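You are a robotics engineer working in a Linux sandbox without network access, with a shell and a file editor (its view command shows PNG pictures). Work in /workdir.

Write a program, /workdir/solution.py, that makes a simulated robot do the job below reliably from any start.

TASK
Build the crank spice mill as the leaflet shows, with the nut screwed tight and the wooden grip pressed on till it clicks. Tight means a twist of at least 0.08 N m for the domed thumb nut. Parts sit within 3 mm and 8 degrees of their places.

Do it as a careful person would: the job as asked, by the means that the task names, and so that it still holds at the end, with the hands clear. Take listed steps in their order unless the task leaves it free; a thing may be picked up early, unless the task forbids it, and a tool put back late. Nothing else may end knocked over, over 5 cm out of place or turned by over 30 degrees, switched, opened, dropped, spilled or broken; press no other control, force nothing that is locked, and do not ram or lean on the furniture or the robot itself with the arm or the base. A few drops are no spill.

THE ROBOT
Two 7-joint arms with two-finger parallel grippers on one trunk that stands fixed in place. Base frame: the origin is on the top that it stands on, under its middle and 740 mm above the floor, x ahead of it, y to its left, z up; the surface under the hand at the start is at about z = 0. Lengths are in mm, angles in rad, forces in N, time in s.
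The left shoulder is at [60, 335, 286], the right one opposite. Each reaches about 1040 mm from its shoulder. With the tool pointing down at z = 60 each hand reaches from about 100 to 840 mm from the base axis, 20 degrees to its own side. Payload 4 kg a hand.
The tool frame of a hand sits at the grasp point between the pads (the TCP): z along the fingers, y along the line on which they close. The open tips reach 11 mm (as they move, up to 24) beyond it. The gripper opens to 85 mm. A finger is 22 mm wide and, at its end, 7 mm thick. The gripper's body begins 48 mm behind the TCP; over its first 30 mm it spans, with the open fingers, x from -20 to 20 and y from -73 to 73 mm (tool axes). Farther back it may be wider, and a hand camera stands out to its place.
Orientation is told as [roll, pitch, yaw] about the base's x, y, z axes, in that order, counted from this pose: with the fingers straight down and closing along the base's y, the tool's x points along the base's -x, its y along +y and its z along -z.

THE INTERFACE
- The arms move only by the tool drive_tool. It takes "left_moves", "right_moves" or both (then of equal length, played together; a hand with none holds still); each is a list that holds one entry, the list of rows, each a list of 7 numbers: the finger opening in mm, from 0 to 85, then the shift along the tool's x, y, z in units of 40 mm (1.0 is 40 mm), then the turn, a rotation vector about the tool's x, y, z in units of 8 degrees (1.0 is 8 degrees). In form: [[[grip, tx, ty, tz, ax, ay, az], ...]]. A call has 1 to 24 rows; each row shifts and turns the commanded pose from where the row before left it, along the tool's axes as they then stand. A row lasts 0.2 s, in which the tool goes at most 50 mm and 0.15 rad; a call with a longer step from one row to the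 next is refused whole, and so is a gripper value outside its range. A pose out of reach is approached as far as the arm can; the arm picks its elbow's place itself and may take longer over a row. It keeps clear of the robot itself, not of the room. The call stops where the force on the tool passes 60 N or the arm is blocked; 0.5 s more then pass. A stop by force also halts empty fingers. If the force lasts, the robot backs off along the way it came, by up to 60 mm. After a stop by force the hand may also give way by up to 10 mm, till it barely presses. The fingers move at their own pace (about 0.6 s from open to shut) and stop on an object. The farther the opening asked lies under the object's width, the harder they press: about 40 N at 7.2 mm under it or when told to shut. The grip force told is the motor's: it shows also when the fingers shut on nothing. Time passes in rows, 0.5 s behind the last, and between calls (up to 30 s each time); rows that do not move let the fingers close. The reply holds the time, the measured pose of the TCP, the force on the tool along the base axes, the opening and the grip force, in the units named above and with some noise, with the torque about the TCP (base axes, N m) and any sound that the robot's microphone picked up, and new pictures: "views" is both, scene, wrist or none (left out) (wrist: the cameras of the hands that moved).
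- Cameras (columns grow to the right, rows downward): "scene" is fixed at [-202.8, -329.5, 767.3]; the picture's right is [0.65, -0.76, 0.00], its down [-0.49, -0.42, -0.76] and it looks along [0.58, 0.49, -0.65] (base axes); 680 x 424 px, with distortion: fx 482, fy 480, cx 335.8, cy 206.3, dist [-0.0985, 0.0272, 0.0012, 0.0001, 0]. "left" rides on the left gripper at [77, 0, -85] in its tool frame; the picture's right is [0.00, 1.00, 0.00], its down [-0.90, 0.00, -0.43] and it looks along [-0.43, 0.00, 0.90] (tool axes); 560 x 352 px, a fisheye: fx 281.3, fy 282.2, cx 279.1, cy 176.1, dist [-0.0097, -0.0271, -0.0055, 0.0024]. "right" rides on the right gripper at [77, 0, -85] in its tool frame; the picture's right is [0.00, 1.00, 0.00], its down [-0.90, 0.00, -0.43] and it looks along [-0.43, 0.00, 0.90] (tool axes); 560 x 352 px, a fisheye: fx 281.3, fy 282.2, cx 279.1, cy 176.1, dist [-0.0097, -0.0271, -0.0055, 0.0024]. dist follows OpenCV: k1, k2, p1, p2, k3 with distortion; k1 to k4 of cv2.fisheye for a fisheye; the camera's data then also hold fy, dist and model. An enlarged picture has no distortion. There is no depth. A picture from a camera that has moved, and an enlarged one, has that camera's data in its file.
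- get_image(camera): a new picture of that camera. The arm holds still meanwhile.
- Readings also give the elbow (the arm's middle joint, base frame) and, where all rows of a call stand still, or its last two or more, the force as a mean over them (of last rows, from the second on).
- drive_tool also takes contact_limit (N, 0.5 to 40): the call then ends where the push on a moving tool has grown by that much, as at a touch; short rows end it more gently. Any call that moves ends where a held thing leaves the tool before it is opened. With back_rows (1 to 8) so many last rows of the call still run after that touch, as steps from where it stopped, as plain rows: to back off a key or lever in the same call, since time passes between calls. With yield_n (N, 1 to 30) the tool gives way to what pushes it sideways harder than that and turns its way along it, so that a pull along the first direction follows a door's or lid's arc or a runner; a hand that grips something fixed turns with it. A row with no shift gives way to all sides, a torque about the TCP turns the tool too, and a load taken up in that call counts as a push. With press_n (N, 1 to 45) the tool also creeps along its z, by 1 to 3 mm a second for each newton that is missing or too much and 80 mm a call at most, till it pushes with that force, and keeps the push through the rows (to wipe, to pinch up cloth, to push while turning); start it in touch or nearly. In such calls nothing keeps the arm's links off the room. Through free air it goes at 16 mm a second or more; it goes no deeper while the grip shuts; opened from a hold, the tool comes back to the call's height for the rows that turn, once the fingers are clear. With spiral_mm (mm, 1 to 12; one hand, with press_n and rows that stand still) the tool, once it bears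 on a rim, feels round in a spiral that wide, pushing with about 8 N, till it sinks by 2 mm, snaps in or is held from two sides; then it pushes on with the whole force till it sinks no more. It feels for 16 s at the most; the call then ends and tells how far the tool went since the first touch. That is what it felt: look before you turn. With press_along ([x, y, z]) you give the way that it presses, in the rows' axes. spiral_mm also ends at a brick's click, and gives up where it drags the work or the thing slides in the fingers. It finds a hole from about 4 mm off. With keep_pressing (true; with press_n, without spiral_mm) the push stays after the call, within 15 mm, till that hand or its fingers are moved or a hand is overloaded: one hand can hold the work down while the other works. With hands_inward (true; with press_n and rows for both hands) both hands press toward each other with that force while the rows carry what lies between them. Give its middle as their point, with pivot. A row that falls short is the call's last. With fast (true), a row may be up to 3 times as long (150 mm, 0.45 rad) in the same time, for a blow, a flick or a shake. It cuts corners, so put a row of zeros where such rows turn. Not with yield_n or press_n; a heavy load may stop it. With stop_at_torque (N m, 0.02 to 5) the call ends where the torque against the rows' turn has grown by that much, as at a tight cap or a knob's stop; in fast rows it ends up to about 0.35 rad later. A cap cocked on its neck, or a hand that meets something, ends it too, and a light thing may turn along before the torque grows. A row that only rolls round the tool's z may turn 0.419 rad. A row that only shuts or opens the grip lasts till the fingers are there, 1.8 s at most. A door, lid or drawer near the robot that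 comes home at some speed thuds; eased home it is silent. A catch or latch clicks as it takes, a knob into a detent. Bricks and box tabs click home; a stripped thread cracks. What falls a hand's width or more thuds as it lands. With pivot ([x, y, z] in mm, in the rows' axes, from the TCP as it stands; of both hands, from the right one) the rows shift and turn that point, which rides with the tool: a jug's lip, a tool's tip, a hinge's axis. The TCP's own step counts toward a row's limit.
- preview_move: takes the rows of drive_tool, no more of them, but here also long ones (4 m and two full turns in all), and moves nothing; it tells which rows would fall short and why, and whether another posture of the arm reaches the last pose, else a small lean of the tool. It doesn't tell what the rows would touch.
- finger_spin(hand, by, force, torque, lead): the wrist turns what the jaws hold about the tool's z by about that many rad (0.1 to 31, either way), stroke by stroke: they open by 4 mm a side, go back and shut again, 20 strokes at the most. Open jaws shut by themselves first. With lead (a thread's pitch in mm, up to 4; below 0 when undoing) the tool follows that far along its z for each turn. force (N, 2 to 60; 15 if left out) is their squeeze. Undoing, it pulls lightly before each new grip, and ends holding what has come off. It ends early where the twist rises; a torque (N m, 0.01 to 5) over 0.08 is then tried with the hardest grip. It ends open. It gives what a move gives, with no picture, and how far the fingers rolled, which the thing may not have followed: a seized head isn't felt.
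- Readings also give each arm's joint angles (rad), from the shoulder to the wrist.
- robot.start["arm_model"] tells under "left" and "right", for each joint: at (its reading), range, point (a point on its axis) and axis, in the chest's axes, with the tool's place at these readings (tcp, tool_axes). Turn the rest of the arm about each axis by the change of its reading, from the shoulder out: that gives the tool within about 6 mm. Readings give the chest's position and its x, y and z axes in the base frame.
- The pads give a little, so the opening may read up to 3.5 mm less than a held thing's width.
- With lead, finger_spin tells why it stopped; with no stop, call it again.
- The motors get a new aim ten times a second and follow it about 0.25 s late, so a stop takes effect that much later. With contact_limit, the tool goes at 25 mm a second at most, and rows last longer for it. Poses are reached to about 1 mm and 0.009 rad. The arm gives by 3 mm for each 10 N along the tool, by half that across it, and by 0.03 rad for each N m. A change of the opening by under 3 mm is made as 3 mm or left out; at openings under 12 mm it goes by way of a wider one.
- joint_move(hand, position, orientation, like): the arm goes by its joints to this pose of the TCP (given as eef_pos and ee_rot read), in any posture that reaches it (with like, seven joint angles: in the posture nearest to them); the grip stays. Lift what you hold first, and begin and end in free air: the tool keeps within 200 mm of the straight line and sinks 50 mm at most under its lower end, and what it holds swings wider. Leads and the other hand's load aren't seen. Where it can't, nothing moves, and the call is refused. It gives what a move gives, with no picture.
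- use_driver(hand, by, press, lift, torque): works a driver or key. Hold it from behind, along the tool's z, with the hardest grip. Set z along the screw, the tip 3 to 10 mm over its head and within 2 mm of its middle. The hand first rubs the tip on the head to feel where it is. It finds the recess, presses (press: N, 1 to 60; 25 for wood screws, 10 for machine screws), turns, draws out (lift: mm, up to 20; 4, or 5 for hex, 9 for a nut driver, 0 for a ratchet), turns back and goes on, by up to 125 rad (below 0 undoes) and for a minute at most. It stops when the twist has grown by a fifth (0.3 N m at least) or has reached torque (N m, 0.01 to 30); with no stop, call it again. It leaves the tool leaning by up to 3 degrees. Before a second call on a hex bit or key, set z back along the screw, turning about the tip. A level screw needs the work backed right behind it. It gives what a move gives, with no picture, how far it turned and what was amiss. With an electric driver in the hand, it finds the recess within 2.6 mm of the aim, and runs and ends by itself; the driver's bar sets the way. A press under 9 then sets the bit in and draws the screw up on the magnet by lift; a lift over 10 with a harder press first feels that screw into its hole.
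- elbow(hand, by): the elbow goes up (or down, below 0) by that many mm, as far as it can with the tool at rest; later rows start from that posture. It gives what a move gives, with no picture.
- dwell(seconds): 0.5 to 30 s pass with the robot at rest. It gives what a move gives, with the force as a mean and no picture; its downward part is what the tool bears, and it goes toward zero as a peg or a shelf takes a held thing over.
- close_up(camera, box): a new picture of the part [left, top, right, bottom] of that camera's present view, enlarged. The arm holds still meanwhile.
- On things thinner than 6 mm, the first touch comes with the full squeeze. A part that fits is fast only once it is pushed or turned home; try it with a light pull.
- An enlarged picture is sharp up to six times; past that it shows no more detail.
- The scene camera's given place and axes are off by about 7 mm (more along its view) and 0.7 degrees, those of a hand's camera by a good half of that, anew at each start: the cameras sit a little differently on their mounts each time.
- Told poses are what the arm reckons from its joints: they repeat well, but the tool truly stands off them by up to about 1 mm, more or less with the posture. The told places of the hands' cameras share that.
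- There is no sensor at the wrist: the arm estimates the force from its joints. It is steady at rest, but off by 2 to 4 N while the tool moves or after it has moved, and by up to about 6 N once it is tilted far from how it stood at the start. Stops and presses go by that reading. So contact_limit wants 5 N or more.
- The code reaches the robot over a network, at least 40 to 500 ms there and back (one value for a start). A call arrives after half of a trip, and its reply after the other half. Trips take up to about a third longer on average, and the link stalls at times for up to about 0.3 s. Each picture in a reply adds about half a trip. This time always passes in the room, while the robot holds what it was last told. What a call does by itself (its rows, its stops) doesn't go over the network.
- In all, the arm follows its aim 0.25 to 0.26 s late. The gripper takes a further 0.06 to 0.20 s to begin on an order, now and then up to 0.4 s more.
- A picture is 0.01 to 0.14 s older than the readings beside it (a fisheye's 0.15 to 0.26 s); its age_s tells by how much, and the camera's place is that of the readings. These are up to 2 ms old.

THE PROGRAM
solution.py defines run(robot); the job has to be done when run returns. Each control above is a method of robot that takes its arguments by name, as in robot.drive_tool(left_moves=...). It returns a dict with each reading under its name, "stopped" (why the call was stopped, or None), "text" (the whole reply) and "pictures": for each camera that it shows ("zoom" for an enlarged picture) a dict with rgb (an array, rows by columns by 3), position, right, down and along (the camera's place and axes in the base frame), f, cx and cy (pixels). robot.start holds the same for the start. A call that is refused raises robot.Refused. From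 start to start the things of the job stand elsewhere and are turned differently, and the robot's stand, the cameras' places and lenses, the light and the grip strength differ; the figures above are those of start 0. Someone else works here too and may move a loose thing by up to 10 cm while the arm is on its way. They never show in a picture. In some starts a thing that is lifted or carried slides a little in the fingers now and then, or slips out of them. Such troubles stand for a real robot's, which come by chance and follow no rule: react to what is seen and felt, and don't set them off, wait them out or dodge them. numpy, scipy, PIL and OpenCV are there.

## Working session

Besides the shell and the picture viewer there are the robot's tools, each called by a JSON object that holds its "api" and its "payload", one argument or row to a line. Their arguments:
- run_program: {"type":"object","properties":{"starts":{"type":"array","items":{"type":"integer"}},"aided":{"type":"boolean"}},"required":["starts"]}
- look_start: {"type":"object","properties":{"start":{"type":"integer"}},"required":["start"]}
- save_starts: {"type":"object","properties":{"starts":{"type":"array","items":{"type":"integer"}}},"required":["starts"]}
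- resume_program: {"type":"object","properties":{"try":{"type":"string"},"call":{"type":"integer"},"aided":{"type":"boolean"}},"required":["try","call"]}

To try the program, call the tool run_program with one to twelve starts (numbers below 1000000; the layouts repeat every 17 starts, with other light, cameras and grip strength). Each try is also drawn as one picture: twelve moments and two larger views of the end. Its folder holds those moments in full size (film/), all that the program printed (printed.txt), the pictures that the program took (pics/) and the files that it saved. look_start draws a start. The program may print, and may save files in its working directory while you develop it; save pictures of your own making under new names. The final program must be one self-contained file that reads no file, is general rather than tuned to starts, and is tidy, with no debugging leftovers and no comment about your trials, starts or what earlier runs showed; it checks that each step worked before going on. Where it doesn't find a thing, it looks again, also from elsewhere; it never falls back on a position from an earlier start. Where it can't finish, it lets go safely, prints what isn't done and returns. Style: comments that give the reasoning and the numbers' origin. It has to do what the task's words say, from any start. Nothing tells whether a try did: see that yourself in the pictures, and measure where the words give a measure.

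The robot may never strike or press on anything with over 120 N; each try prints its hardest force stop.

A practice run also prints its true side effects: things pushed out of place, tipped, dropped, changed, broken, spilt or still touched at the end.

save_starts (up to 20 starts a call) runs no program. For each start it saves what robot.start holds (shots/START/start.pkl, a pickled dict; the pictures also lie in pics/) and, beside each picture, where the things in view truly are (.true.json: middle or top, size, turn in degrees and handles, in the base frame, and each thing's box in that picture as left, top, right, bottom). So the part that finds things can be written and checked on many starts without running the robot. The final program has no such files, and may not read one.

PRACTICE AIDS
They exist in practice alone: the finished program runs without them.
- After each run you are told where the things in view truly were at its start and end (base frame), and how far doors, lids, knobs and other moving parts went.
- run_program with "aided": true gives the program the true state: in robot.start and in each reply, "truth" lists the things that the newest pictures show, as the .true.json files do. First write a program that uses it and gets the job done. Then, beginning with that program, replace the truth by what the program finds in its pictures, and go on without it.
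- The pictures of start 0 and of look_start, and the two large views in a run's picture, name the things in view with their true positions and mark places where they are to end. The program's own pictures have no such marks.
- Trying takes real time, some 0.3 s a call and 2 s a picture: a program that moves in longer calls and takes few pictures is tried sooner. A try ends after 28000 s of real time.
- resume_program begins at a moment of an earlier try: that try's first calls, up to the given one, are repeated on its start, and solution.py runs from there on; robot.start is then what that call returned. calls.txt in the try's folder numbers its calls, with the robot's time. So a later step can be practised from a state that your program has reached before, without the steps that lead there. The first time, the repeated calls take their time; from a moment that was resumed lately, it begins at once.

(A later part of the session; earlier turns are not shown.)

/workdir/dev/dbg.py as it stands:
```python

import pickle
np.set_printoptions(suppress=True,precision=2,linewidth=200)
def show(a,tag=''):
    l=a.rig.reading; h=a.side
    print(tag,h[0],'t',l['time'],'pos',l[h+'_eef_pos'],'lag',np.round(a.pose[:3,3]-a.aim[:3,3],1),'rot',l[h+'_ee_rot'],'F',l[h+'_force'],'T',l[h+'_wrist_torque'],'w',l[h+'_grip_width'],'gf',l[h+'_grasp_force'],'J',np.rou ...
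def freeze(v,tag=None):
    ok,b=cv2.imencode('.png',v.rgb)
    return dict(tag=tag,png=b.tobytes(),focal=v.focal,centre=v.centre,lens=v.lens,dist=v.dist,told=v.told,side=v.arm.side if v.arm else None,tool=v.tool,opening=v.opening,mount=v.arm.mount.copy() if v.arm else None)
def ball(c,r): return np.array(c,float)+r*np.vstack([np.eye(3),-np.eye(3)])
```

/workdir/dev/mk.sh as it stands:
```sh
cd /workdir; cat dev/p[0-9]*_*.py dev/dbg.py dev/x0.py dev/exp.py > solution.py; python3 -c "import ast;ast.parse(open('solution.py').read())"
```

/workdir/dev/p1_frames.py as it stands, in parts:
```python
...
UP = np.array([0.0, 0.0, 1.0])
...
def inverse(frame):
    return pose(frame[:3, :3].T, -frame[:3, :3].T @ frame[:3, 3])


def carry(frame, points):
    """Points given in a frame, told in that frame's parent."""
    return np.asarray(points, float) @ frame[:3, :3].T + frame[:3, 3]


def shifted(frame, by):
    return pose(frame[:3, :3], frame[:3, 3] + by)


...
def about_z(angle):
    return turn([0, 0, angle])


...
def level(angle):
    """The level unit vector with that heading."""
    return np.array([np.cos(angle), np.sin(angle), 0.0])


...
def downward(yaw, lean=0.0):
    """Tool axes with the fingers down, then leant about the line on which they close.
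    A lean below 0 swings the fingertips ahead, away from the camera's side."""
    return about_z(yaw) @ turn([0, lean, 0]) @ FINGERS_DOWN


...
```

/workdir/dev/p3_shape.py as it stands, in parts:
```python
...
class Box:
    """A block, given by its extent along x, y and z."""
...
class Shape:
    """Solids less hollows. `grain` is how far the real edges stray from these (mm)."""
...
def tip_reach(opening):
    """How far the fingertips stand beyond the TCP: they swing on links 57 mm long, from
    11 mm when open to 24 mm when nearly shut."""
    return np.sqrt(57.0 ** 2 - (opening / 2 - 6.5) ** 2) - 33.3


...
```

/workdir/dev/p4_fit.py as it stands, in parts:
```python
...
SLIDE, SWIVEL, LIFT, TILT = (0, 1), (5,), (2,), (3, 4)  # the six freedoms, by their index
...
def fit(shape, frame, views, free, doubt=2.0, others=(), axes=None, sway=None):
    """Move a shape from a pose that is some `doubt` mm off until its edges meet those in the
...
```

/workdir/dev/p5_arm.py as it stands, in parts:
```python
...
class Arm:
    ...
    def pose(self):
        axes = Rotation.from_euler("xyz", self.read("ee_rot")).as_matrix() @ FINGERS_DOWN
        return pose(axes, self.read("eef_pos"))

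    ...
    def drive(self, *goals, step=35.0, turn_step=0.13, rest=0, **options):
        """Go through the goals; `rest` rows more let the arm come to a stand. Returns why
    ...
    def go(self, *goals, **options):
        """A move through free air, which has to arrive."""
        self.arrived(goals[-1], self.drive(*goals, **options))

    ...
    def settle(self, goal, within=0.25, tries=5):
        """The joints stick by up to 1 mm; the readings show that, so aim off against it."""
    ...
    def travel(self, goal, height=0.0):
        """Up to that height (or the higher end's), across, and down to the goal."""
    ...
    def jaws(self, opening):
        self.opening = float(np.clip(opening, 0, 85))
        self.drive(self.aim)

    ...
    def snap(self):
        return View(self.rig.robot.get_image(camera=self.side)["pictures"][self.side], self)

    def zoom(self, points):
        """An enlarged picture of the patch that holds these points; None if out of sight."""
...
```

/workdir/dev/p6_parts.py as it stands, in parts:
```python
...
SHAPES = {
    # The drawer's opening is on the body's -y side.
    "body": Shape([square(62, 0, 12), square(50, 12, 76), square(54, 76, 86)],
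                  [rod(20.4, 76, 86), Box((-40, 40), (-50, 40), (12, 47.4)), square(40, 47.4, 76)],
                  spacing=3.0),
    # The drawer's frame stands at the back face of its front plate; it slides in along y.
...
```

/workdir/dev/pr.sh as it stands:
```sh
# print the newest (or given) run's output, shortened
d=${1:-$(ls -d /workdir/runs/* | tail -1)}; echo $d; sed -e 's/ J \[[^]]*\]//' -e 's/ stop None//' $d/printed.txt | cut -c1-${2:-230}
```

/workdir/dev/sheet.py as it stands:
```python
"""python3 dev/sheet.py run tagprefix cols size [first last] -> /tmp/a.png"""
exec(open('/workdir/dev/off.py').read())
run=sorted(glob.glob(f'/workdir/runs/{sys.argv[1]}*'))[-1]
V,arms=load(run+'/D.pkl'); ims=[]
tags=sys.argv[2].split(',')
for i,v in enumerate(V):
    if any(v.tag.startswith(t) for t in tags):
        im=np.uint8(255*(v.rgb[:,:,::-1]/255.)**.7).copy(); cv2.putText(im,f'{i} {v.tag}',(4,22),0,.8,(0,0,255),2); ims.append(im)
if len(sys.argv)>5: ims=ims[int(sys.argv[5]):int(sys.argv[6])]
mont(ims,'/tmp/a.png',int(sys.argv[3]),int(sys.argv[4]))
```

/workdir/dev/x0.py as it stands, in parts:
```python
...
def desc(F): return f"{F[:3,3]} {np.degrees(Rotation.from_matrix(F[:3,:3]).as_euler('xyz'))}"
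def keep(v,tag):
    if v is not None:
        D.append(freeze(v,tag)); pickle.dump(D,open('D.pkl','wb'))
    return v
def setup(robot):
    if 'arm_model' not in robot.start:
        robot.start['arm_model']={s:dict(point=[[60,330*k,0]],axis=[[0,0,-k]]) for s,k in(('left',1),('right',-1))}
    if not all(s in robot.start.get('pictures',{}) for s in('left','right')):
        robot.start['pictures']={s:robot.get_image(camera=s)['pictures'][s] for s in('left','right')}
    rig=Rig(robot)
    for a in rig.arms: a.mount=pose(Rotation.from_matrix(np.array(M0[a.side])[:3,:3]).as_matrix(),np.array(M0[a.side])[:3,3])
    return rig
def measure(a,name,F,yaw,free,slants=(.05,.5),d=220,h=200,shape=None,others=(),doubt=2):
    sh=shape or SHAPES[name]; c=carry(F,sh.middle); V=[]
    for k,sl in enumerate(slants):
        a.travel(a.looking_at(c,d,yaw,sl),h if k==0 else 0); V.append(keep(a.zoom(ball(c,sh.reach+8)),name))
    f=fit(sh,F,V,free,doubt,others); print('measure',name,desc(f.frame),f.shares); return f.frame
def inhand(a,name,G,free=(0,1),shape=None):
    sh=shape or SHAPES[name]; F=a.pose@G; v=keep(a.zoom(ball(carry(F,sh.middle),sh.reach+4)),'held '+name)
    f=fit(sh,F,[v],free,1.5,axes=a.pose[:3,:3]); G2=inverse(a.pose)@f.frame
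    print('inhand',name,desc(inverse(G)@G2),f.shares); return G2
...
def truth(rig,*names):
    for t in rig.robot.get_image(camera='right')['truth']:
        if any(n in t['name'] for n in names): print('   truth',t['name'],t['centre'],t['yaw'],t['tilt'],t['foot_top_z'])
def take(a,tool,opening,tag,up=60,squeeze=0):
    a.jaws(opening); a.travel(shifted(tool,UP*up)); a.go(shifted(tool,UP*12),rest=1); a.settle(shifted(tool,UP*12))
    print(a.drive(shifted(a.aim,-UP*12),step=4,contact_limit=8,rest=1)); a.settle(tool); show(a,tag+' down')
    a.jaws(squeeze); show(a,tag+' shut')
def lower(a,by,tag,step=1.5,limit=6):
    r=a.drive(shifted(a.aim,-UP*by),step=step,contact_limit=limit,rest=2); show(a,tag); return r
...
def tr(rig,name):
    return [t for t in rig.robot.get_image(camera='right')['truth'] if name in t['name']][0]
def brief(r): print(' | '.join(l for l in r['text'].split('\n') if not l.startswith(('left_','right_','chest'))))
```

{"api": "resume_program", "payload": {
  "try": "016_start0",
  "call": 478,
  "aided": true
}}

```text
start 0: the program ran to its end; ended at 986 s after 29 calls; force stops 0; side effects: sm crank is still touched; picture: runs/017_start0/film.png
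truly, at the start (base frame, mm): mill body middle [433.0, 171.0, 43.0], turned -81.0 degrees; grounds drawer middle [266.0, 397.0, 24.0], turned -94.0 degrees; ring burr middle [274.0, 537.0, 19.0], turned 164.0 degrees; burr spindle middle [445.0, 384.0, 78.0], turned -94.0 degrees; brass hopper middle [383.0, 489.0, 29.0], turned -94.0 degrees; hopper cover middle [260.0, 6.0, 17.0], turned -94.0 degrees; spacer collar middle [367.0, 25.0, 10.0], turned -94.0 degrees; setting ring middle [363.0, -30.0, 9.0], turned -94.0 degrees; crank arm middle [490.0, -120.0, 22.0], turned -68.0 degrees; domed thumb nut middle [360.0, -88.0, 14.0], turned -94.0 degrees; crank grip middle [226.0, -95.0, 21.0], turned -46.0 degrees; crank tray middle [338.0, -29.0, 7.0], turned -94.0 degrees; burr tray middle [349.0, 441.0, 8.0], turned -94.0 degrees; leaflet middle [624.0, 164.0, 133.0], turned -90.0 degrees
truly, at the end (base frame, mm): mill body middle [433.0, 171.0, 43.0], turned -81.0 degrees; grounds drawer middle [413.0, 167.0, 32.0], turned -81.0 degrees; brass hopper middle [431.0, 171.0, 111.0], turned 58.0 degrees; hopper cover middle [431.0, 171.0, 143.0], turned -59.0 degrees; spacer collar middle [431.0, 171.0, 162.0], turned -60.0 degrees; setting ring middle [430.0, 172.0, 173.0], turned -65.0 degrees; crank arm middle [419.0, 209.0, 189.0], turned 106.0 degrees; domed thumb nut middle [429.0, 172.0, 198.0], turned 174.0 degrees; crank grip middle [226.0, -94.0, 21.0], turned -46.0 degrees; leaflet middle [624.0, 164.0, 133.0], turned -90.0 degrees; burr tray middle [349.0, 441.0, 8.0], turned -94.0 degrees; crank tray middle [338.0, -28.0, 7.0], turned -94.0 degrees
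0 0 [130.0, 156.0]
   truth crank arm [419.0, 209.0, 188.0] 106.0 4 [173.0, 204.0]
   truth domed thumb nut [429.0, 172.0, 198.0] 175.0 2 [187.0, 208.0]
TORQUE 0.6
time: 941.0 | fingers rolled: 2.007 | strokes: 2
spin r t 941.0 pos [425.6, 173.6, 213.9] lag [0. 0. 0.] rot [-0.023, -0.014, 1.184] F [-0.2, -2.4, 0.5] T [0.33, -0.09, 0.0] w 36.3 gf 0.0 J [ 1.12  0.83  0.42  0.93 -0.29  1.41 -2.74] stop None
fork l t 941.0 pos [403.1, 253.3, 177.7] lag [ 0.2 -0.1 -0.1] rot [-0.003, -1.449, -1.209] F [0.4, -1.2, 3.7] T [0.51, 0.33, -0.14] w 17.0 gf 0.1 J [-0.8   0.96 -0.08  2.27 -1.19  1.35  0.06] stop None
   truth mill body [433.0, 171.0, 43.0] -81.0 0 [0.0, 86.0]
   truth brass hopper [432.0, 171.0, 111.0] 58.0 0 [86.0, 136.0]
   truth hopper cover [431.0, 171.0, 143.0] -59.0 0 [130.0, 156.0]
   truth crank arm [419.0, 209.0, 188.0] 106.0 4 [173.0, 204.0]
   truth domed thumb nut [430.0, 172.0, 198.0] 176.0 2 [187.0, 208.0]
TORQUE 0.9
time: 963.4 | fingers rolled: 2.007 | strokes: 2
spin r t 963.4 pos [425.6, 173.9, 213.9] lag [0. 0. 0.] rot [-0.025, -0.005, 1.291] F [1.0, -2.1, -1.5] T [0.23, 0.06, -0.05] w 35.5 gf 0.1 J [ 1.11  0.83  0.39  0.92 -0.27  1.42 -2.65] stop None
fork l t 963.4 pos [403.4, 253.2, 177.8] lag [ 0.5 -0.2  0. ] rot [0.009, -1.449, -1.229] F [3.2, -0.6, 4.6] T [0.64, 0.49, -0.37] w 17.0 gf 0.0 J [-0.79  0.96 -0.08  2.26 -1.19  1.36  0.05] stop None
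   truth mill body [433.0, 171.0, 43.0] -81.0 0 [0.0, 86.0]
   truth brass hopper [431.0, 171.0, 111.0] 58.0 0 [86.0, 136.0]
   truth hopper cover [431.0, 171.0, 143.0] -59.0 0 [130.0, 156.0]
   truth crank arm [420.0, 209.0, 189.0] 106.0 2 [175.0, 203.0]
   truth domed thumb nut [430.0, 172.0, 198.0] 174.0 1 [187.0, 208.0]
TORQUE 1.4
time: 984.9 | fingers rolled: 2.007 | strokes: 2
spin r t 984.9 pos [425.8, 175.8, 214.7] lag [0. 0. 0.] rot [-0.028, 0.0, 1.408] F [-0.3, -2.5, -0.5] T [0.3, -0.06, -0.09] w 35.5 gf 0.2 J [ 1.1   0.84  0.37  0.9  -0.25  1.43 -2.55] stop None
fork l t 984.9 pos [403.4, 253.2, 177.8] lag [ 0.5 -0.2  0. ] rot [0.009, -1.449, -1.229] F [0.6, -2.5, 3.7] T [0.64, 0.27, -0.19] w 17.0 gf 0.1 J [-0.79  0.96 -0.08  2.26 -1.19  1.36  0.05] stop None
   truth mill body [433.0, 171.0, 43.0] -81.0 0 [0.0, 86.0]
   truth brass hopper [431.0, 171.0, 111.0] 58.0 0 [86.0, 136.0]
   truth hopper cover [431.0, 171.0, 143.0] -59.0 0 [130.0, 156.0]
   truth crank arm [419.0, 209.0, 189.0] 106.0 3 [174.0, 203.0]
   truth domed thumb nut [429.0, 172.0, 198.0] 174.0 2 [187.0, 208.0]
```

```bash
cd /workdir; sh dev/pr.sh "" 200; python3 dev/sheet.py 017 w 5 320
```

```text
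/workdir/runs/017_start0
TORQUE 0.1
time: 845.0 | fingers rolled: 0.209 | strokes: 2 | stopped: the twist at the wrist rose to the torque asked for
spin r t 845.0 pos [429.8, 171.0, 213.6] lag [0. 0. 0.] rot [-0.021, -0.002, 2.113] F [0.2, -1.7, 1.3] T [0.14, -0.02, -0.1] w 36.3 gf 0.0 stop the twist at the wrist rose to the torque asked for
fork l t 845.0 pos [402.9, 253.4, 177.8] lag [0. 0. 0.] rot [-0.005, -1.449, -1.209] F [1.6, -1.1, 1.1] T [0.26, 0.23, -0.35] w 17.0 gf 0.2 stop the twist at the wrist rose to the torque asked for
   truth mill body [433.0, 171.0, 43.0] -81.0 0 [0.0, 86.0]
   truth brass hopper [433.0, 171.0, 111.0] 59.0 0 [86.0, 136.0]
   truth hopper cover [432.0, 171.0, 143.0] -59.0 0 [130.0, 156.0]
   truth crank arm [419.0, 208.0, 189.0] 107.0 2 [176.0, 203.0]
   truth domed thumb nut [430.0, 171.0, 198.0] 173.0 1 [187.0, 208.0]
TORQUE 0.15
time: 857.0 | fingers rolled: 0.035 | strokes: 2 | stopped: the twist at the wrist rose to the torque asked for
spin r t 857.0 pos [429.9, 171.0, 214.0] lag [0. 0. 0.] rot [-0.021, -0.003, 1.865] F [-0.7, -1.1, -0.2] T [0.05, -0.01, -0.03] w 35.9 gf 0.0 stop the twist at the wrist rose to the torque asked for
fork l t 857.0 pos [402.9, 253.4, 177.8] lag [0. 0. 0.] rot [-0.005, -1.449, -1.209] F [2.9, -0.6, 4.1] T [0.77, 0.31, -0.49] w 17.0 gf 0.0 stop the twist at the wrist rose to the torque asked for
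   truth mill body [433.0, 171.0, 43.0] -81.0 0 [0.0, 86.0]
   truth brass hopper [433.0, 171.0, 111.0] 59.0 0 [86.0, 136.0]
   truth hopper cover [432.0, 171.0, 143.0] -59.0 0 [130.0, 156.0]
   truth crank arm [419.0, 209.0, 189.0] 107.0 2 [175.0, 203.0]
   truth domed thumb nut [430.0, 172.0, 198.0] 174.0 1 [187.0, 208.0]
TORQUE 0.15
time: 869.5 | fingers rolled: 0.297 | strokes: 2 | stopped: the twist at the wrist rose to the torque asked for
spin r t 869.5 pos [429.5, 171.1, 213.9] lag [0. 0. 0.] rot [-0.021, -0.005, 1.52] F [1.0, -1.6, -0.6] T [0.17, -0.02, -0.06] w 35.5 gf 0.0 stop the twist at the wrist rose to the torque asked for
fork l t 869.5 pos [403.1, 253.3, 177.7] lag [ 0.2 -0.1 -0.1] rot [-0.003, -1.449, -1.209] F [2.3, -1.0, 1.7] T [0.47, 0.28, -0.44] w 17.0 gf 0.1 stop the twist at the wrist rose to the torque asked f
   truth mill body [433.0, 171.0, 43.0] -81.0 0 [0.0, 86.0]
   truth brass hopper [432.0, 171.0, 111.0] 59.0 0 [86.0, 136.0]
   truth hopper cover [431.0, 171.0, 143.0] -58.0 0 [130.0, 156.0]
   truth crank arm [419.0, 209.0, 188.0] 107.0 4 [173.0, 204.0]
   truth domed thumb nut [430.0, 172.0, 198.0] 176.0 1 [187.0, 208.0]
TORQUE 0.2
time: 888.8 | fingers rolled: 0.157 | strokes: 2 | stopped: the twist at the wrist rose to the torque asked for
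spin r t 888.8 pos [429.2, 171.4, 213.8] lag [0. 0. 0.] rot [-0.014, 0.005, 2.217] F [-0.3, 0.2, -0.3] T [-0.08, -0.09, -0.05] w 36.3 gf 0.0 stop the twist at the wrist rose to the torque asked for
fork l t 888.8 pos [403.1, 253.3, 177.7] lag [ 0.2 -0.1 -0.1] rot [-0.005, -1.449, -1.209] F [1.0, 0.3, 3.0] T [0.44, 0.35, -0.23] w 17.0 gf 0.0 stop the twist at the wrist rose to the torque asked fo
   truth mill body [433.0, 171.0, 43.0] -81.0 0 [0.0, 86.0]
   truth brass hopper [432.0, 171.0, 111.0] 58.0 0 [86.0, 136.0]
   truth hopper cover [431.0, 171.0, 143.0] -59.0 0 [130.0, 156.0]
   truth crank arm [419.0, 209.0, 189.0] 106.0 3 [174.0, 203.0]
   truth domed thumb nut [429.0, 172.0, 198.0] 175.0 2 [187.0, 208.0]
TORQUE 0.3
time: 901.1 | fingers rolled: 0.157 | strokes: 2 | stopped: the twist at the wrist rose to the torque asked for
spin r t 901.1 pos [428.4, 171.4, 213.5] lag [0. 0. 0.] rot [-0.014, 0.007, 1.988] F [-0.9, 0.2, 0.9] T [-0.15, -0.15, -0.03] w 35.9 gf 0.0 stop the twist at the wrist rose to the torque asked for
fork l t 901.1 pos [403.1, 253.3, 177.7] lag [ 0.2 -0.1 -0.1] rot [-0.005, -1.449, -1.209] F [2.1, -0.5, 3.8] T [0.61, 0.35, -0.41] w 17.0 gf 0.1 stop the twist at the wrist rose to the torque asked f
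   truth mill body [433.0, 171.0, 43.0] -81.0 0 [0.0, 86.0]
   truth brass hopper [432.0, 171.0, 111.0] 58.0 0 [86.0, 136.0]
   truth hopper cover [431.0, 171.0, 143.0] -59.0 0 [130.0, 156.0]
   truth crank arm [419.0, 209.0, 189.0] 106.0 3 [174.0, 203.0]
   truth domed thumb nut [429.0, 172.0, 198.0] 174.0 2 [187.0, 208.0]
TORQUE 0.45
time: 925.1 | fingers rolled: 2.007 | strokes: 3
spin r t 925.1 pos [427.5, 173.9, 213.8] lag [0. 0. 0.] rot [-0.024, 0.005, 2.119] F [2.1, -2.5, -1.0] T [0.33, 0.28, -0.1] w 36.3 gf 0.1
fork l t 925.1 pos [403.1, 253.3, 177.7] lag [ 0.2 -0.1 -0.1] rot [-0.005, -1.449, -1.209] F [1.0, -1.1, 2.6] T [0.55, 0.23, -0.23] w 17.0 gf 0.0
   truth mill body [433.0, 171.0, 43.0] -81.0 0 [0.0, 86.0]
   truth brass hopper [432.0, 171.0, 111.0] 58.0 0 [86.0, 136.0]
   truth hopper cover [431.0, 171.0, 143.0] -59.0 0 [130.0, 156.0]
   truth crank arm [419.0, 209.0, 188.0] 106.0 4 [173.0, 204.0]
   truth domed thumb nut [429.0, 172.0, 198.0] 175.0 2 [187.0, 208.0]
TORQUE 0.6
time: 941.0 | fingers rolled: 2.007 | strokes: 2
spin r t 941.0 pos [425.6, 173.6, 213.9] lag [0. 0. 0.] rot [-0.023, -0.014, 1.184] F [-0.2, -2.4, 0.5] T [0.33, -0.09, 0.0] w 36.3 gf 0.0
fork l t 941.0 pos [403.1, 253.3, 177.7] lag [ 0.2 -0.1 -0.1] rot [-0.003, -1.449, -1.209] F [0.4, -1.2, 3.7] T [0.51, 0.33, -0.14] w 17.0 gf 0.1
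   truth mill body [433.0, 171.0, 43.0] -81.0 0 [0.0, 86.0]
   truth brass hopper [432.0, 171.0, 111.0] 58.0 0 [86.0, 136.0]
   truth hopper cover [431.0, 171.0, 143.0] -59.0 0 [130.0, 156.0]
   truth crank arm [419.0, 209.0, 188.0] 106.0 4 [173.0, 204.0]
   truth domed thumb nut [430.0, 172.0, 198.0] 176.0 2 [187.0, 208.0]
TORQUE 0.9
time: 963.4 | fingers rolled: 2.007 | strokes: 2
spin r t 963.4 pos [425.6, 173.9, 213.9] lag [0. 0. 0.] rot [-0.025, -0.005, 1.291] F [1.0, -2.1, -1.5] T [0.23, 0.06, -0.05] w 35.5 gf 0.1
fork l t 963.4 pos [403.4, 253.2, 177.8] lag [ 0.5 -0.2  0. ] rot [0.009, -1.449, -1.229] F [3.2, -0.6, 4.6] T [0.64, 0.49, -0.37] w 17.0 gf 0.0
   truth mill body [433.0, 171.0, 43.0] -81.0 0 [0.0, 86.0]
   truth brass hopper [431.0, 171.0, 111.0] 58.0 0 [86.0, 136.0]
   truth hopper cover [431.0, 171.0, 143.0] -59.0 0 [130.0, 156.0]
   truth crank arm [420.0, 209.0, 189.0] 106.0 2 [175.0, 203.0]
   truth domed thumb nut [430.0, 172.0, 198.0] 174.0 1 [187.0, 208.0]
TORQUE 1.4
time: 984.9 | fingers rolled: 2.007 | strokes: 2
spin r t 984.9 pos [425.8, 175.8, 214.7] lag [0. 0. 0.] rot [-0.028, 0.0, 1.408] F [-0.3, -2.5, -0.5] T [0.3, -0.06, -0.09] w 35.5 gf 0.2
fork l t 984.9 pos [403.4, 253.2, 177.8] lag [ 0.5 -0.2  0. ] rot [0.009, -1.449, -1.229] F [0.6, -2.5, 3.7] T [0.64, 0.27, -0.19] w 17.0 gf 0.1
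   truth mill body [433.0, 171.0, 43.0] -81.0 0 [0.0, 86.0]
   truth brass hopper [431.0, 171.0, 111.0] 58.0 0 [86.0, 136.0]
   truth hopper cover [431.0, 171.0, 143.0] -59.0 0 [130.0, 156.0]
   truth crank arm [419.0, 209.0, 189.0] 106.0 3 [174.0, 203.0]
   truth domed thumb nut [429.0, 172.0, 198.0] 174.0 2 [187.0, 208.0]
```

```bash
cd /workdir; cat > dev/exp.py <<'E'
def run(robot):
    rig=setup(robot); L,R=rig.left,rig.right; R.opening=R.width; L.opening=17
    c=np.array([433.4,170.7,0]); top=c+UP*197.8
    R.go(shifted(R.aim,UP*45)); 
    yaw=np.radians(108)
    fork=pose(downward(yaw+np.pi,-np.pi/2),c+level(yaw)*88+UP*177)
    L.jaws(24); L.go(shifted(fork,-UP*24),rest=1); L.jaws(0)
    anvil=shifted(fork,UP*(178.3-11-177)); L.go(anvil,step=3,rest=2); L.settle(anvil); show(L,'anvil'); truth(rig,'crank arm','spindle','nut','hopper')
    R.jaws(44)
    F=measure(R,'grip',pose(None,[226,-94,4]),2.6,SLIDE+LIFT,d=200,h=250,doubt=3)
    take(R,F@pose(downward(2.6),[0,0,10+tip_reach(28)]),44,'grip'); G=inverse(R.pose)@F
    R.go(shifted(R.aim,UP*30),rest=1); inhand(R,'grip',G,range(5)); G=inhand(R,'grip',G)
    t=tr(rig,'crank grip'); print(t, desc(R.pose@G))
    C=pose(about_z(yaw),c+UP*178); pin=carry(C,[78,0,24])
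    Y=yaw+np.pi
    P=pose(about_z(Y-2.6),pin+UP*4); goal=P@inverse(G)
    R.travel(goal@pose(None,[-22,0,-6]),260); G=inhand(R,'grip',G)
    v=keep(R.zoom(ball(pin-UP*10,25)),'pin'); keep(R.snap(),'pin')
    END=Shape([Box((50,85.8),(-5.8,5.8),(0.3,5.7)),SHAPES['crank'].solids[2]],spacing=.7)
    f=fit(END,C,[v],SLIDE,2.5,others=[(SHAPES['grip'],R.pose@G)]); print('pin',desc(f.frame),f.shares,carry(f.frame,[78,0,24]))
    truth(rig,'crank arm')
    P[:2,3]=carry(f.frame,[78,0,24])[:2]; goal=P@inverse(G)
    R.go(goal,rest=1); R.settle(goal); keep(R.zoom(ball(pin,30)),'w'); keep(L.snap(),'w')
    lower(R,26,'grip on',step=1,limit=6); print('foot',(R.pose@G)[:3,3]); brief(rig.reading); show(L); truth(rig,'crank','spindle','nut','hopper'); keep(R.zoom(ball(pin,30)),'w')
    for n in (8,12,16,20,25,30,36):
        R.drive(R.aim,rest=10,press_n=n); R.aim=R.pose; print('PRESS',n,'foot',(R.pose@G)[:3,3]); brief(rig.reading); show(R); show(L); truth(rig,'crank arm','grip','spindle','nut','hopper','body'); keep(R.zoom(ball(pin,30)),'w')
        if 'click' in rig.reading['text']: print(rig.reading.keys()); break
    R.jaws(40); R.go(shifted(R.aim,UP*40)); L.go(shifted(L.aim,-UP*15),step=3); L.go(shifted(L.aim,level(yaw)*60)); truth(rig,'crank arm','grip','spindle','nut','hopper','body'); keep(L.snap(),'w'); keep(L.zoom(ball(pin,30)),'w')
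E
sh dev/mk.sh
```

```text
(no output)
```

{"api": "resume_program", "payload": {
  "try": "016_start0",
  "call": 478,
  "aided": true
}}

```text
start 0: the program crashed; ended at 930 s after 79 calls; force stops 0; side effects: sm crank is still touched; picture: runs/018_start0/film.png
truly, at the start (base frame, mm): mill body middle [433.0, 171.0, 43.0], turned -81.0 degrees; grounds drawer middle [266.0, 397.0, 24.0], turned -94.0 degrees; ring burr middle [274.0, 537.0, 19.0], turned 164.0 degrees; burr spindle middle [445.0, 384.0, 78.0], turned -94.0 degrees; brass hopper middle [383.0, 489.0, 29.0], turned -94.0 degrees; hopper cover middle [260.0, 6.0, 17.0], turned -94.0 degrees; spacer collar middle [367.0, 25.0, 10.0], turned -94.0 degrees; setting ring middle [363.0, -30.0, 9.0], turned -94.0 degrees; crank arm middle [490.0, -120.0, 22.0], turned -68.0 degrees; domed thumb nut middle [360.0, -88.0, 14.0], turned -94.0 degrees; crank grip middle [226.0, -95.0, 21.0], turned -46.0 degrees; crank tray middle [338.0, -29.0, 7.0], turned -94.0 degrees; burr tray middle [349.0, 441.0, 8.0], turned -94.0 degrees; leaflet middle [624.0, 164.0, 133.0], turned -90.0 degrees
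truly, at the end (base frame, mm): mill body middle [433.0, 171.0, 43.0], turned -81.0 degrees; grounds drawer middle [414.0, 167.0, 32.0], turned -81.0 degrees; brass hopper middle [433.0, 169.0, 111.0], turned 59.0 degrees; hopper cover middle [433.0, 169.0, 143.0], turned -59.0 degrees; spacer collar middle [433.0, 168.0, 162.0], turned -59.0 degrees; setting ring middle [433.0, 168.0, 173.0], turned -60.0 degrees; crank arm middle [422.0, 204.0, 190.0], turned 107.0 degrees; domed thumb nut middle [433.0, 167.0, 198.0], turned 180.0 degrees; crank grip middle [411.0, 242.0, 200.0], turned 93.0 degrees; leaflet middle [624.0, 164.0, 133.0], turned -90.0 degrees; burr tray middle [349.0, 441.0, 8.0], turned -94.0 degrees; crank tray middle [338.0, -28.0, 7.0], turned -94.0 degrees
.47  0.86] stop None
 l t 921.7 pos [407.4, 256.0, 157.2] lag [  1.5   2.2 -10.3] rot [-0.013, -1.552, -1.244] F [4.7, 2.8, -3.7] T [0.71, 0.4, -0.24] w 0.0 gf 30.0 J [-0.81  1.11 -0.11  2.17 -1.14  1.4   0.08] stop None
   truth mill body [433.0, 171.0, 43.0] -81.0 0 [0.0, 86.0]
   truth brass hopper [433.0, 171.0, 111.0] 59.0 0 [86.0, 136.0]
   truth hopper cover [432.0, 172.0, 143.0] -59.0 0 [130.0, 156.0]
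   truth crank arm [421.0, 211.0, 186.0] 107.0 7 [168.0, 204.0]
   truth domed thumb nut [431.0, 173.0, 198.0] 180.0 1 [187.0, 208.0]
   truth crank grip [409.0, 249.0, 192.0] 93.0 7 [173.0, 210.0]
PRESS 36 foot [408.2  251.82 124.51]
time: 925.2 | right joints allow a turn about the tool's z of: [4.189, -2.443]
 r t 925.2 pos [408.2, 250.5, 157.6] lag [0. 0. 0.] rot [0.014, 0.021, -1.251] F [-5.4, -1.9, 33.9] T [-0.26, 0.36, -0.03] w 25.2 gf 39.6 J [ 1.01  1.02 -0.04  0.68  0.03  1.42  0.85] stop None
 l t 925.2 pos [406.6, 257.3, 139.8] lag [  0.7   3.5 -27.7] rot [0.038, -1.498, -1.299] F [6.8, 2.5, -10.2] T [0.79, 0.4, -0.4] w 0.0 gf 28.7 J [-0.81  1.12 -0.11  2.16 -1.14  1.35  0.08] stop None
   truth mill body [433.0, 171.0, 43.0] -81.0 0 [0.0, 86.0]
   truth brass hopper [433.0, 171.0, 111.0] 59.0 0 [86.0, 136.0]
   truth hopper cover [432.0, 172.0, 143.0] -59.0 0 [130.0, 156.0]
   truth crank arm [420.0, 211.0, 182.0] 107.0 14 [159.0, 205.0]
   truth domed thumb nut [431.0, 174.0, 199.0] -180.0 2 [189.0, 210.0]
   truth crank grip [408.0, 250.0, 183.0] 94.0 14 [163.0, 203.0]
Traceback (most recent call last):
  File "solution.py", line 820, in run
    R.jaws(40); R.go(shifted(R.aim,UP*40)); L.go(shifted(L.aim,-UP*15),step=3); L.go(shifted(L.aim,level(yaw)*60)); truth(rig,'crank arm','grip','spindle','nut','hopper','body'); keep(L.snap(),'w'); keep(L.zoom(ball(pin,30)),'w')
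                ~~~~^^^^^^^^^^^^^^^^^^^^^^
  File "solution.py", line 593, in go
    self.arrived(goals[-1], self.drive(*goals, **options))
    ~~~~~~~~~~~~^^^^^^^^^^^^^^^^^^^^^^^^^^^^^^^^^^^^^^^^^^
  File "solution.py", line 599, in arrived
    raise Trouble(f"the {self.side} hand fell {distance:.0f} mm and {angle:.2f} rad "
<run_path>.Trouble: the right hand fell 28 mm and 0.02 rad short (out of reach)
```

```bash
cd /workdir; sh dev/pr.sh "" 200; python3 dev/sheet.py 018 w,pin,held 5 320
```

```text
/workdir/runs/018_start0
anvil l t 845.8 pos [406.7, 254.4, 166.9] lag [ 0.8  0.6 -0.6] rot [-2.751, -1.567, 1.492] F [1.8, 0.4, 2.5] T [0.38, 0.2, -0.41] w 0.0 gf 30.0
   truth brass hopper [433.0, 171.0, 111.0] 59.0 0 [86.0, 136.0]
   truth hopper cover [432.0, 171.0, 143.0] -59.0 0 [130.0, 156.0]
   truth crank arm [421.0, 207.0, 190.0] 107.0 0 [178.0, 202.0]
   truth domed thumb nut [432.0, 170.0, 197.0] 176.0 0 [187.0, 208.0]
measure grip [225.6  -94.14   4.29] [0. 0. 0.] [0.56 0.54]
None
grip down r t 872.3 pos [225.7, -94.6, 37.3] lag [ 0.1 -0.6  0. ] rot [0.002, 0.004, 2.599] F [1.5, 0.4, -1.1] T [-0.13, 0.12, -0.04] w 44.0 gf 0.0
grip shut r t 873.4 pos [225.5, -94.4, 37.4] lag [-0.1 -0.4  0.1] rot [0.002, 0.004, 2.599] F [0.1, -0.1, -1.1] T [-0.12, -0.13, -0.09] w 27.8 gf 39.8
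inhand grip [ 0.52 -0.73 -0.43] [-1.06 -1.6   0.03] [0.66]
inhand grip [ 0.44 -0.65  0.  ] [-0.  0. -0.] [0.65]
{'name': 'crank grip', 'centre': [226.0, -95.0, 51.0], 'size': [28.0, 28.0, 33.0], 'yaw': -46.0, 'tilt': 0, 'foot_top_z': [34.0, 67.0]} [226.34 -94.59  34.79] [-0.  0. -0.]
inhand grip [0.04 0.02 0.  ] [0. 0. 0.] [0.61]
pin [434.21 170.73 178.  ] [  0.   0. 108.] [0.64] [410.11 244.91 202.  ]
   truth crank arm [421.0, 207.0, 190.0] 107.0 0 [178.0, 202.0]
grip on r t 900.7 pos [410.1, 244.9, 218.4] lag [0. 0. 0.] rot [0.002, 0.004, -1.257] F [1.6, -2.0, 1.3] T [0.2, 0.17, -0.06] w 27.8 gf 39.6 stop stopped in row 24 (right hand): the force on the tool 
foot [409.91 245.56 185.29]
time: 900.7 | right joints allow a turn about the tool's z of: [4.014, -2.269] | stopped in row 24 (right hand): the force on the tool changed by as much as was asked; the commanded pose now lies on t
 l t 900.7 pos [406.8, 254.5, 166.6] lag [ 0.9  0.7 -0.9] rot [-2.828, -1.567, 1.569] F [0.4, -0.1, 1.9] T [0.24, 0.23, -0.28] w 0.0 gf 29.6 stop stopped in row 24 (right hand): the force on the tool 
   truth brass hopper [433.0, 171.0, 111.0] 59.0 0 [86.0, 136.0]
   truth hopper cover [432.0, 171.0, 143.0] -59.0 0 [130.0, 156.0]
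   truth crank arm [421.0, 208.0, 190.0] 107.0 0 [177.0, 202.0]
   truth domed thumb nut [432.0, 171.0, 197.0] 176.0 0 [187.0, 207.0]
   truth crank grip [410.0, 246.0, 201.0] 93.0 0 [185.0, 218.0]
   truth crank tray [338.0, -28.0, 7.0] -94.0 0 [0.0, 13.0]
PRESS 8 foot [410.2 246.3 183.9]
time: 904.2 | right joints allow a turn about the tool's z of: [4.014, -2.269]
 r t 904.2 pos [410.3, 245.5, 217.0] lag [0. 0. 0.] rot [0.006, 0.007, -1.257] F [1.3, -1.2, 8.0] T [-0.03, 0.13, -0.05] w 27.8 gf 39.7
 l t 904.2 pos [406.9, 254.6, 165.4] lag [ 1.   0.8 -2.1] rot [-2.707, -1.569, 1.448] F [1.2, 0.8, 1.9] T [0.26, 0.24, -0.28] w 0.0 gf 29.9
   truth mill body [433.0, 171.0, 43.0] -81.0 0 [0.0, 86.0]
   truth brass hopper [433.0, 171.0, 111.0] 59.0 0 [86.0, 136.0]
   truth hopper cover [432.0, 171.0, 143.0] -59.0 0 [130.0, 156.0]
   truth crank arm [421.0, 208.0, 189.0] 106.0 1 [176.0, 202.0]
   truth domed thumb nut [432.0, 171.0, 197.0] 176.0 0 [187.0, 208.0]
   truth crank grip [410.0, 246.0, 200.0] 93.0 0 [184.0, 217.0]
PRESS 12 foot [410.7 246.4 182.8]
time: 907.7 | right joints allow a turn about the tool's z of: [4.014, -2.269]
 r t 907.7 pos [410.8, 245.5, 215.9] lag [0. 0. 0.] rot [0.007, 0.01, -1.257] F [-0.2, -2.0, 11.9] T [0.08, 0.02, -0.05] w 27.8 gf 39.8
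 l t 907.7 pos [407.1, 254.8, 164.8] lag [ 1.2  1.  -2.7] rot [-2.527, -1.569, 1.271] F [2.2, 0.7, -0.5] T [0.45, 0.28, -0.2] w 0.0 gf 29.9
   truth mill body [433.0, 171.0, 43.0] -81.0 0 [0.0, 86.0]
   truth brass hopper [433.0, 171.0, 111.0] 59.0 0 [86.0, 136.0]
   truth hopper cover [432.0, 171.0, 143.0] -59.0 0 [130.0, 156.0]
   truth crank arm [422.0, 208.0, 189.0] 107.0 2 [175.0, 203.0]
   truth domed thumb nut [432.0, 171.0, 197.0] 176.0 0 [187.0, 208.0]
   truth crank grip [411.0, 246.0, 199.0] 93.0 0 [182.0, 216.0]
PRESS 16 foot [410.59 247.17 180.91]
time: 911.1 | right joints allow a turn about the tool's z of: [4.014, -2.269] | heard: snap
 r t 911.1 pos [410.6, 246.1, 214.0] lag [0. 0. 0.] rot [0.011, 0.014, -1.257] F [-1.3, -0.2, 16.2] T [-0.17, -0.13, -0.09] w 27.8 gf 39.9
 l t 911.1 pos [406.9, 254.9, 164.1] lag [ 1.   1.1 -3.4] rot [-2.455, -1.569, 1.199] F [1.4, 0.1, -5.3] T [0.27, 0.33, -0.13] w 0.0 gf 29.9
   truth mill body [433.0, 171.0, 43.0] -81.0 0 [0.0, 86.0]
   truth brass hopper [433.0, 171.0, 111.0] 59.0 0 [86.0, 136.0]
   truth hopper cover [432.0, 171.0, 143.0] -59.0 0 [130.0, 156.0]
   truth crank arm [422.0, 208.0, 189.0] 107.0 3 [175.0, 203.0]
   truth domed thumb nut [432.0, 171.0, 197.0] 176.0 0 [187.0, 208.0]
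   truth crank grip [410.0, 247.0, 198.0] 93.0 3 [181.0, 215.0]
PRESS 20 foot [410.17 248.01 176.81]
time: 914.7 | right joints allow a turn about the tool's z of: [4.014, -2.269]
 r t 914.7 pos [410.2, 246.8, 209.9] lag [0. 0. 0.] rot [0.012, 0.018, -1.255] F [0.9, -1.5, 18.4] T [0.27, 0.15, -0.1] w 27.8 gf 39.8
 l t 914.7 pos [406.7, 254.7, 160.7] lag [ 0.8  0.9 -6.8] rot [-0.342, -1.562, -0.916] F [1.4, -1.1, -6.5] T [0.38, 0.33, -0.03] w 0.0 gf 30.2
   truth mill body [433.0, 171.0, 43.0] -81.0 0 [0.0, 86.0]
   truth brass hopper [433.0, 171.0, 111.0] 59.0 0 [86.0, 136.0]
   truth hopper cover [432.0, 171.0, 143.0] -59.0 0 [130.0, 156.0]
   truth crank arm [421.0, 209.0, 187.0] 107.0 5 [171.0, 204.0]
   truth domed thumb nut [432.0, 171.0, 198.0] 178.0 1 [187.0, 208.0]
   truth crank grip [410.0, 248.0, 194.0] 93.0 5 [177.0, 212.0]
PRESS 25 foot [410.56 248.26 158.41]
time: 918.2 | right joints allow a turn about the tool's z of: [4.189, -2.269]
 r t 918.2 pos [410.5, 247.1, 191.5] lag [0. 0. 0.] rot [0.014, 0.016, -1.255] F [-2.3, -1.5, 20.0] T [0.17, -0.22, -0.04] w 27.4 gf 39.9
 l t 918.2 pos [406.5, 254.8, 159.0] lag [ 0.6  1.  -8.5] rot [-0.229, -1.557, -1.028] F [3.1, -1.2, -5.6] T [0.47, 0.34, -0.22] w 0.0 gf 30.3
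   truth mill body [433.0, 171.0, 43.0] -81.0 0 [0.0, 86.0]
   truth brass hopper [433.0, 171.0, 111.0] 59.0 0 [86.0, 136.0]
   truth hopper cover [432.0, 171.0, 143.0] -59.0 0 [130.0, 156.0]
   truth crank arm [421.0, 209.0, 187.0] 107.0 6 [169.0, 204.0]
   truth domed thumb nut [432.0, 172.0, 198.0] 180.0 1 [188.0, 208.0]
   truth crank grip [410.0, 248.0, 193.0] 93.0 6 [175.0, 211.0]
PRESS 30 foot [409.25 250.4  146.92]
time: 921.7 | right joints allow a turn about the tool's z of: [4.189, -2.443]
 r t 921.7 pos [409.2, 249.0, 180.0] lag [0. 0. 0.] rot [0.016, 0.023, -1.253] F [-4.1, -3.6, 26.4] T [0.18, 0.11, -0.04] w 26.6 gf 39.6
 l t 921.7 pos [407.4, 256.0, 157.2] lag [  1.5   2.2 -10.3] rot [-0.013, -1.552, -1.244] F [4.7, 2.8, -3.7] T [0.71, 0.4, -0.24] w 0.0 gf 30.0
   truth mill body [433.0, 171.0, 43.0] -81.0 0 [0.0, 86.0]
   truth brass hopper [433.0, 171.0, 111.0] 59.0 0 [86.0, 136.0]
   truth hopper cover [432.0, 172.0, 143.0] -59.0 0 [130.0, 156.0]
   truth crank arm [421.0, 211.0, 186.0] 107.0 7 [168.0, 204.0]
   truth domed thumb nut [431.0, 173.0, 198.0] 180.0 1 [187.0, 208.0]
   truth crank grip [409.0, 249.0, 192.0] 93.0 7 [173.0, 210.0]
PRESS 36 foot [408.2  251.82 124.51]
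time: 925.2 | right joints allow a turn about the tool's z of: [4.189, -2.443]
 r t 925.2 pos [408.2, 250.5, 157.6] lag [0. 0. 0.] rot [0.014, 0.021, -1.251] F [-5.4, -1.9, 33.9] T [-0.26, 0.36, -0.03] w 25.2 gf 39.6
 l t 925.2 pos [406.6, 257.3, 139.8] lag [  0.7   3.5 -27.7] rot [0.038, -1.498, -1.299] F [6.8, 2.5, -10.2] T [0.79, 0.4, -0.4] w 0.0 gf 28.7
   truth mill body [433.0, 171.0, 43.0] -81.0 0 [0.0, 86.0]
   truth brass hopper [433.0, 171.0, 111.0] 59.0 0 [86.0, 136.0]
   truth hopper cover [432.0, 172.0, 143.0] -59.0 0 [130.0, 156.0]
   truth crank arm [420.0, 211.0, 182.0] 107.0 14 [159.0, 205.0]
   truth domed thumb nut [431.0, 174.0, 199.0] -180.0 2 [189.0, 210.0]
   truth crank grip [408.0, 250.0, 183.0] 94.0 14 [163.0, 203.0]
Traceback (most recent call last):
  File "solution.py", line 820, in run
    R.jaws(40); R.go(shifted(R.aim,UP*40)); L.go(shifted(L.aim,-UP*15),step=3); L.go(shifted(L.aim,level(yaw)*60)); truth(rig,'crank arm','grip','spindle','nut','hopper','body'); keep(L.snap(),'w'); k
                ~~~~^^^^^^^^^^^^^^^^^^^^^^
  File "solution.py", line 593, in go
    self.arrived(goals[-1], self.drive(*goals, **options))
    ~~~~~~~~~~~~^^^^^^^^^^^^^^^^^^^^^^^^^^^^^^^^^^^^^^^^^^
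  File "solution.py", line 599, in arrived
    raise Trouble(f"the {self.side} hand fell {distance:.0f} mm and {angle:.2f} rad "
<run_path>.Trouble: the right hand fell 28 mm and 0.02 rad short (out of reach)
```

```bash
cd /workdir; python3 dev/sheet.py 018 w,pin,held 5 320; grep -n "drive_tool\|joint_move" runs/018_start0/calls.txt | tail -22
```

```text
511:511 872.3 s drive_tool
512:512 873.4 s drive_tool
513:513 874.5 s drive_tool
517:517 877.3 s drive_tool
518:518 885.2 s joint_move
519:519 886.5 s drive_tool
524:524 888.9 s drive_tool
525:525 890.0 s drive_tool
526:526 891.1 s drive_tool
527:527 892.1 s drive_tool
528:528 893.2 s drive_tool
529:529 894.3 s drive_tool
532:532 900.7 s drive_tool
535:535 904.2 s drive_tool
538:538 907.7 s drive_tool
541:541 911.1 s drive_tool
544:544 914.7 s drive_tool
547:547 918.2 s drive_tool
550:550 921.7 s drive_tool
553:553 925.2 s drive_tool
556:556 928.0 s drive_tool
557:557 929.9 s drive_tool
```

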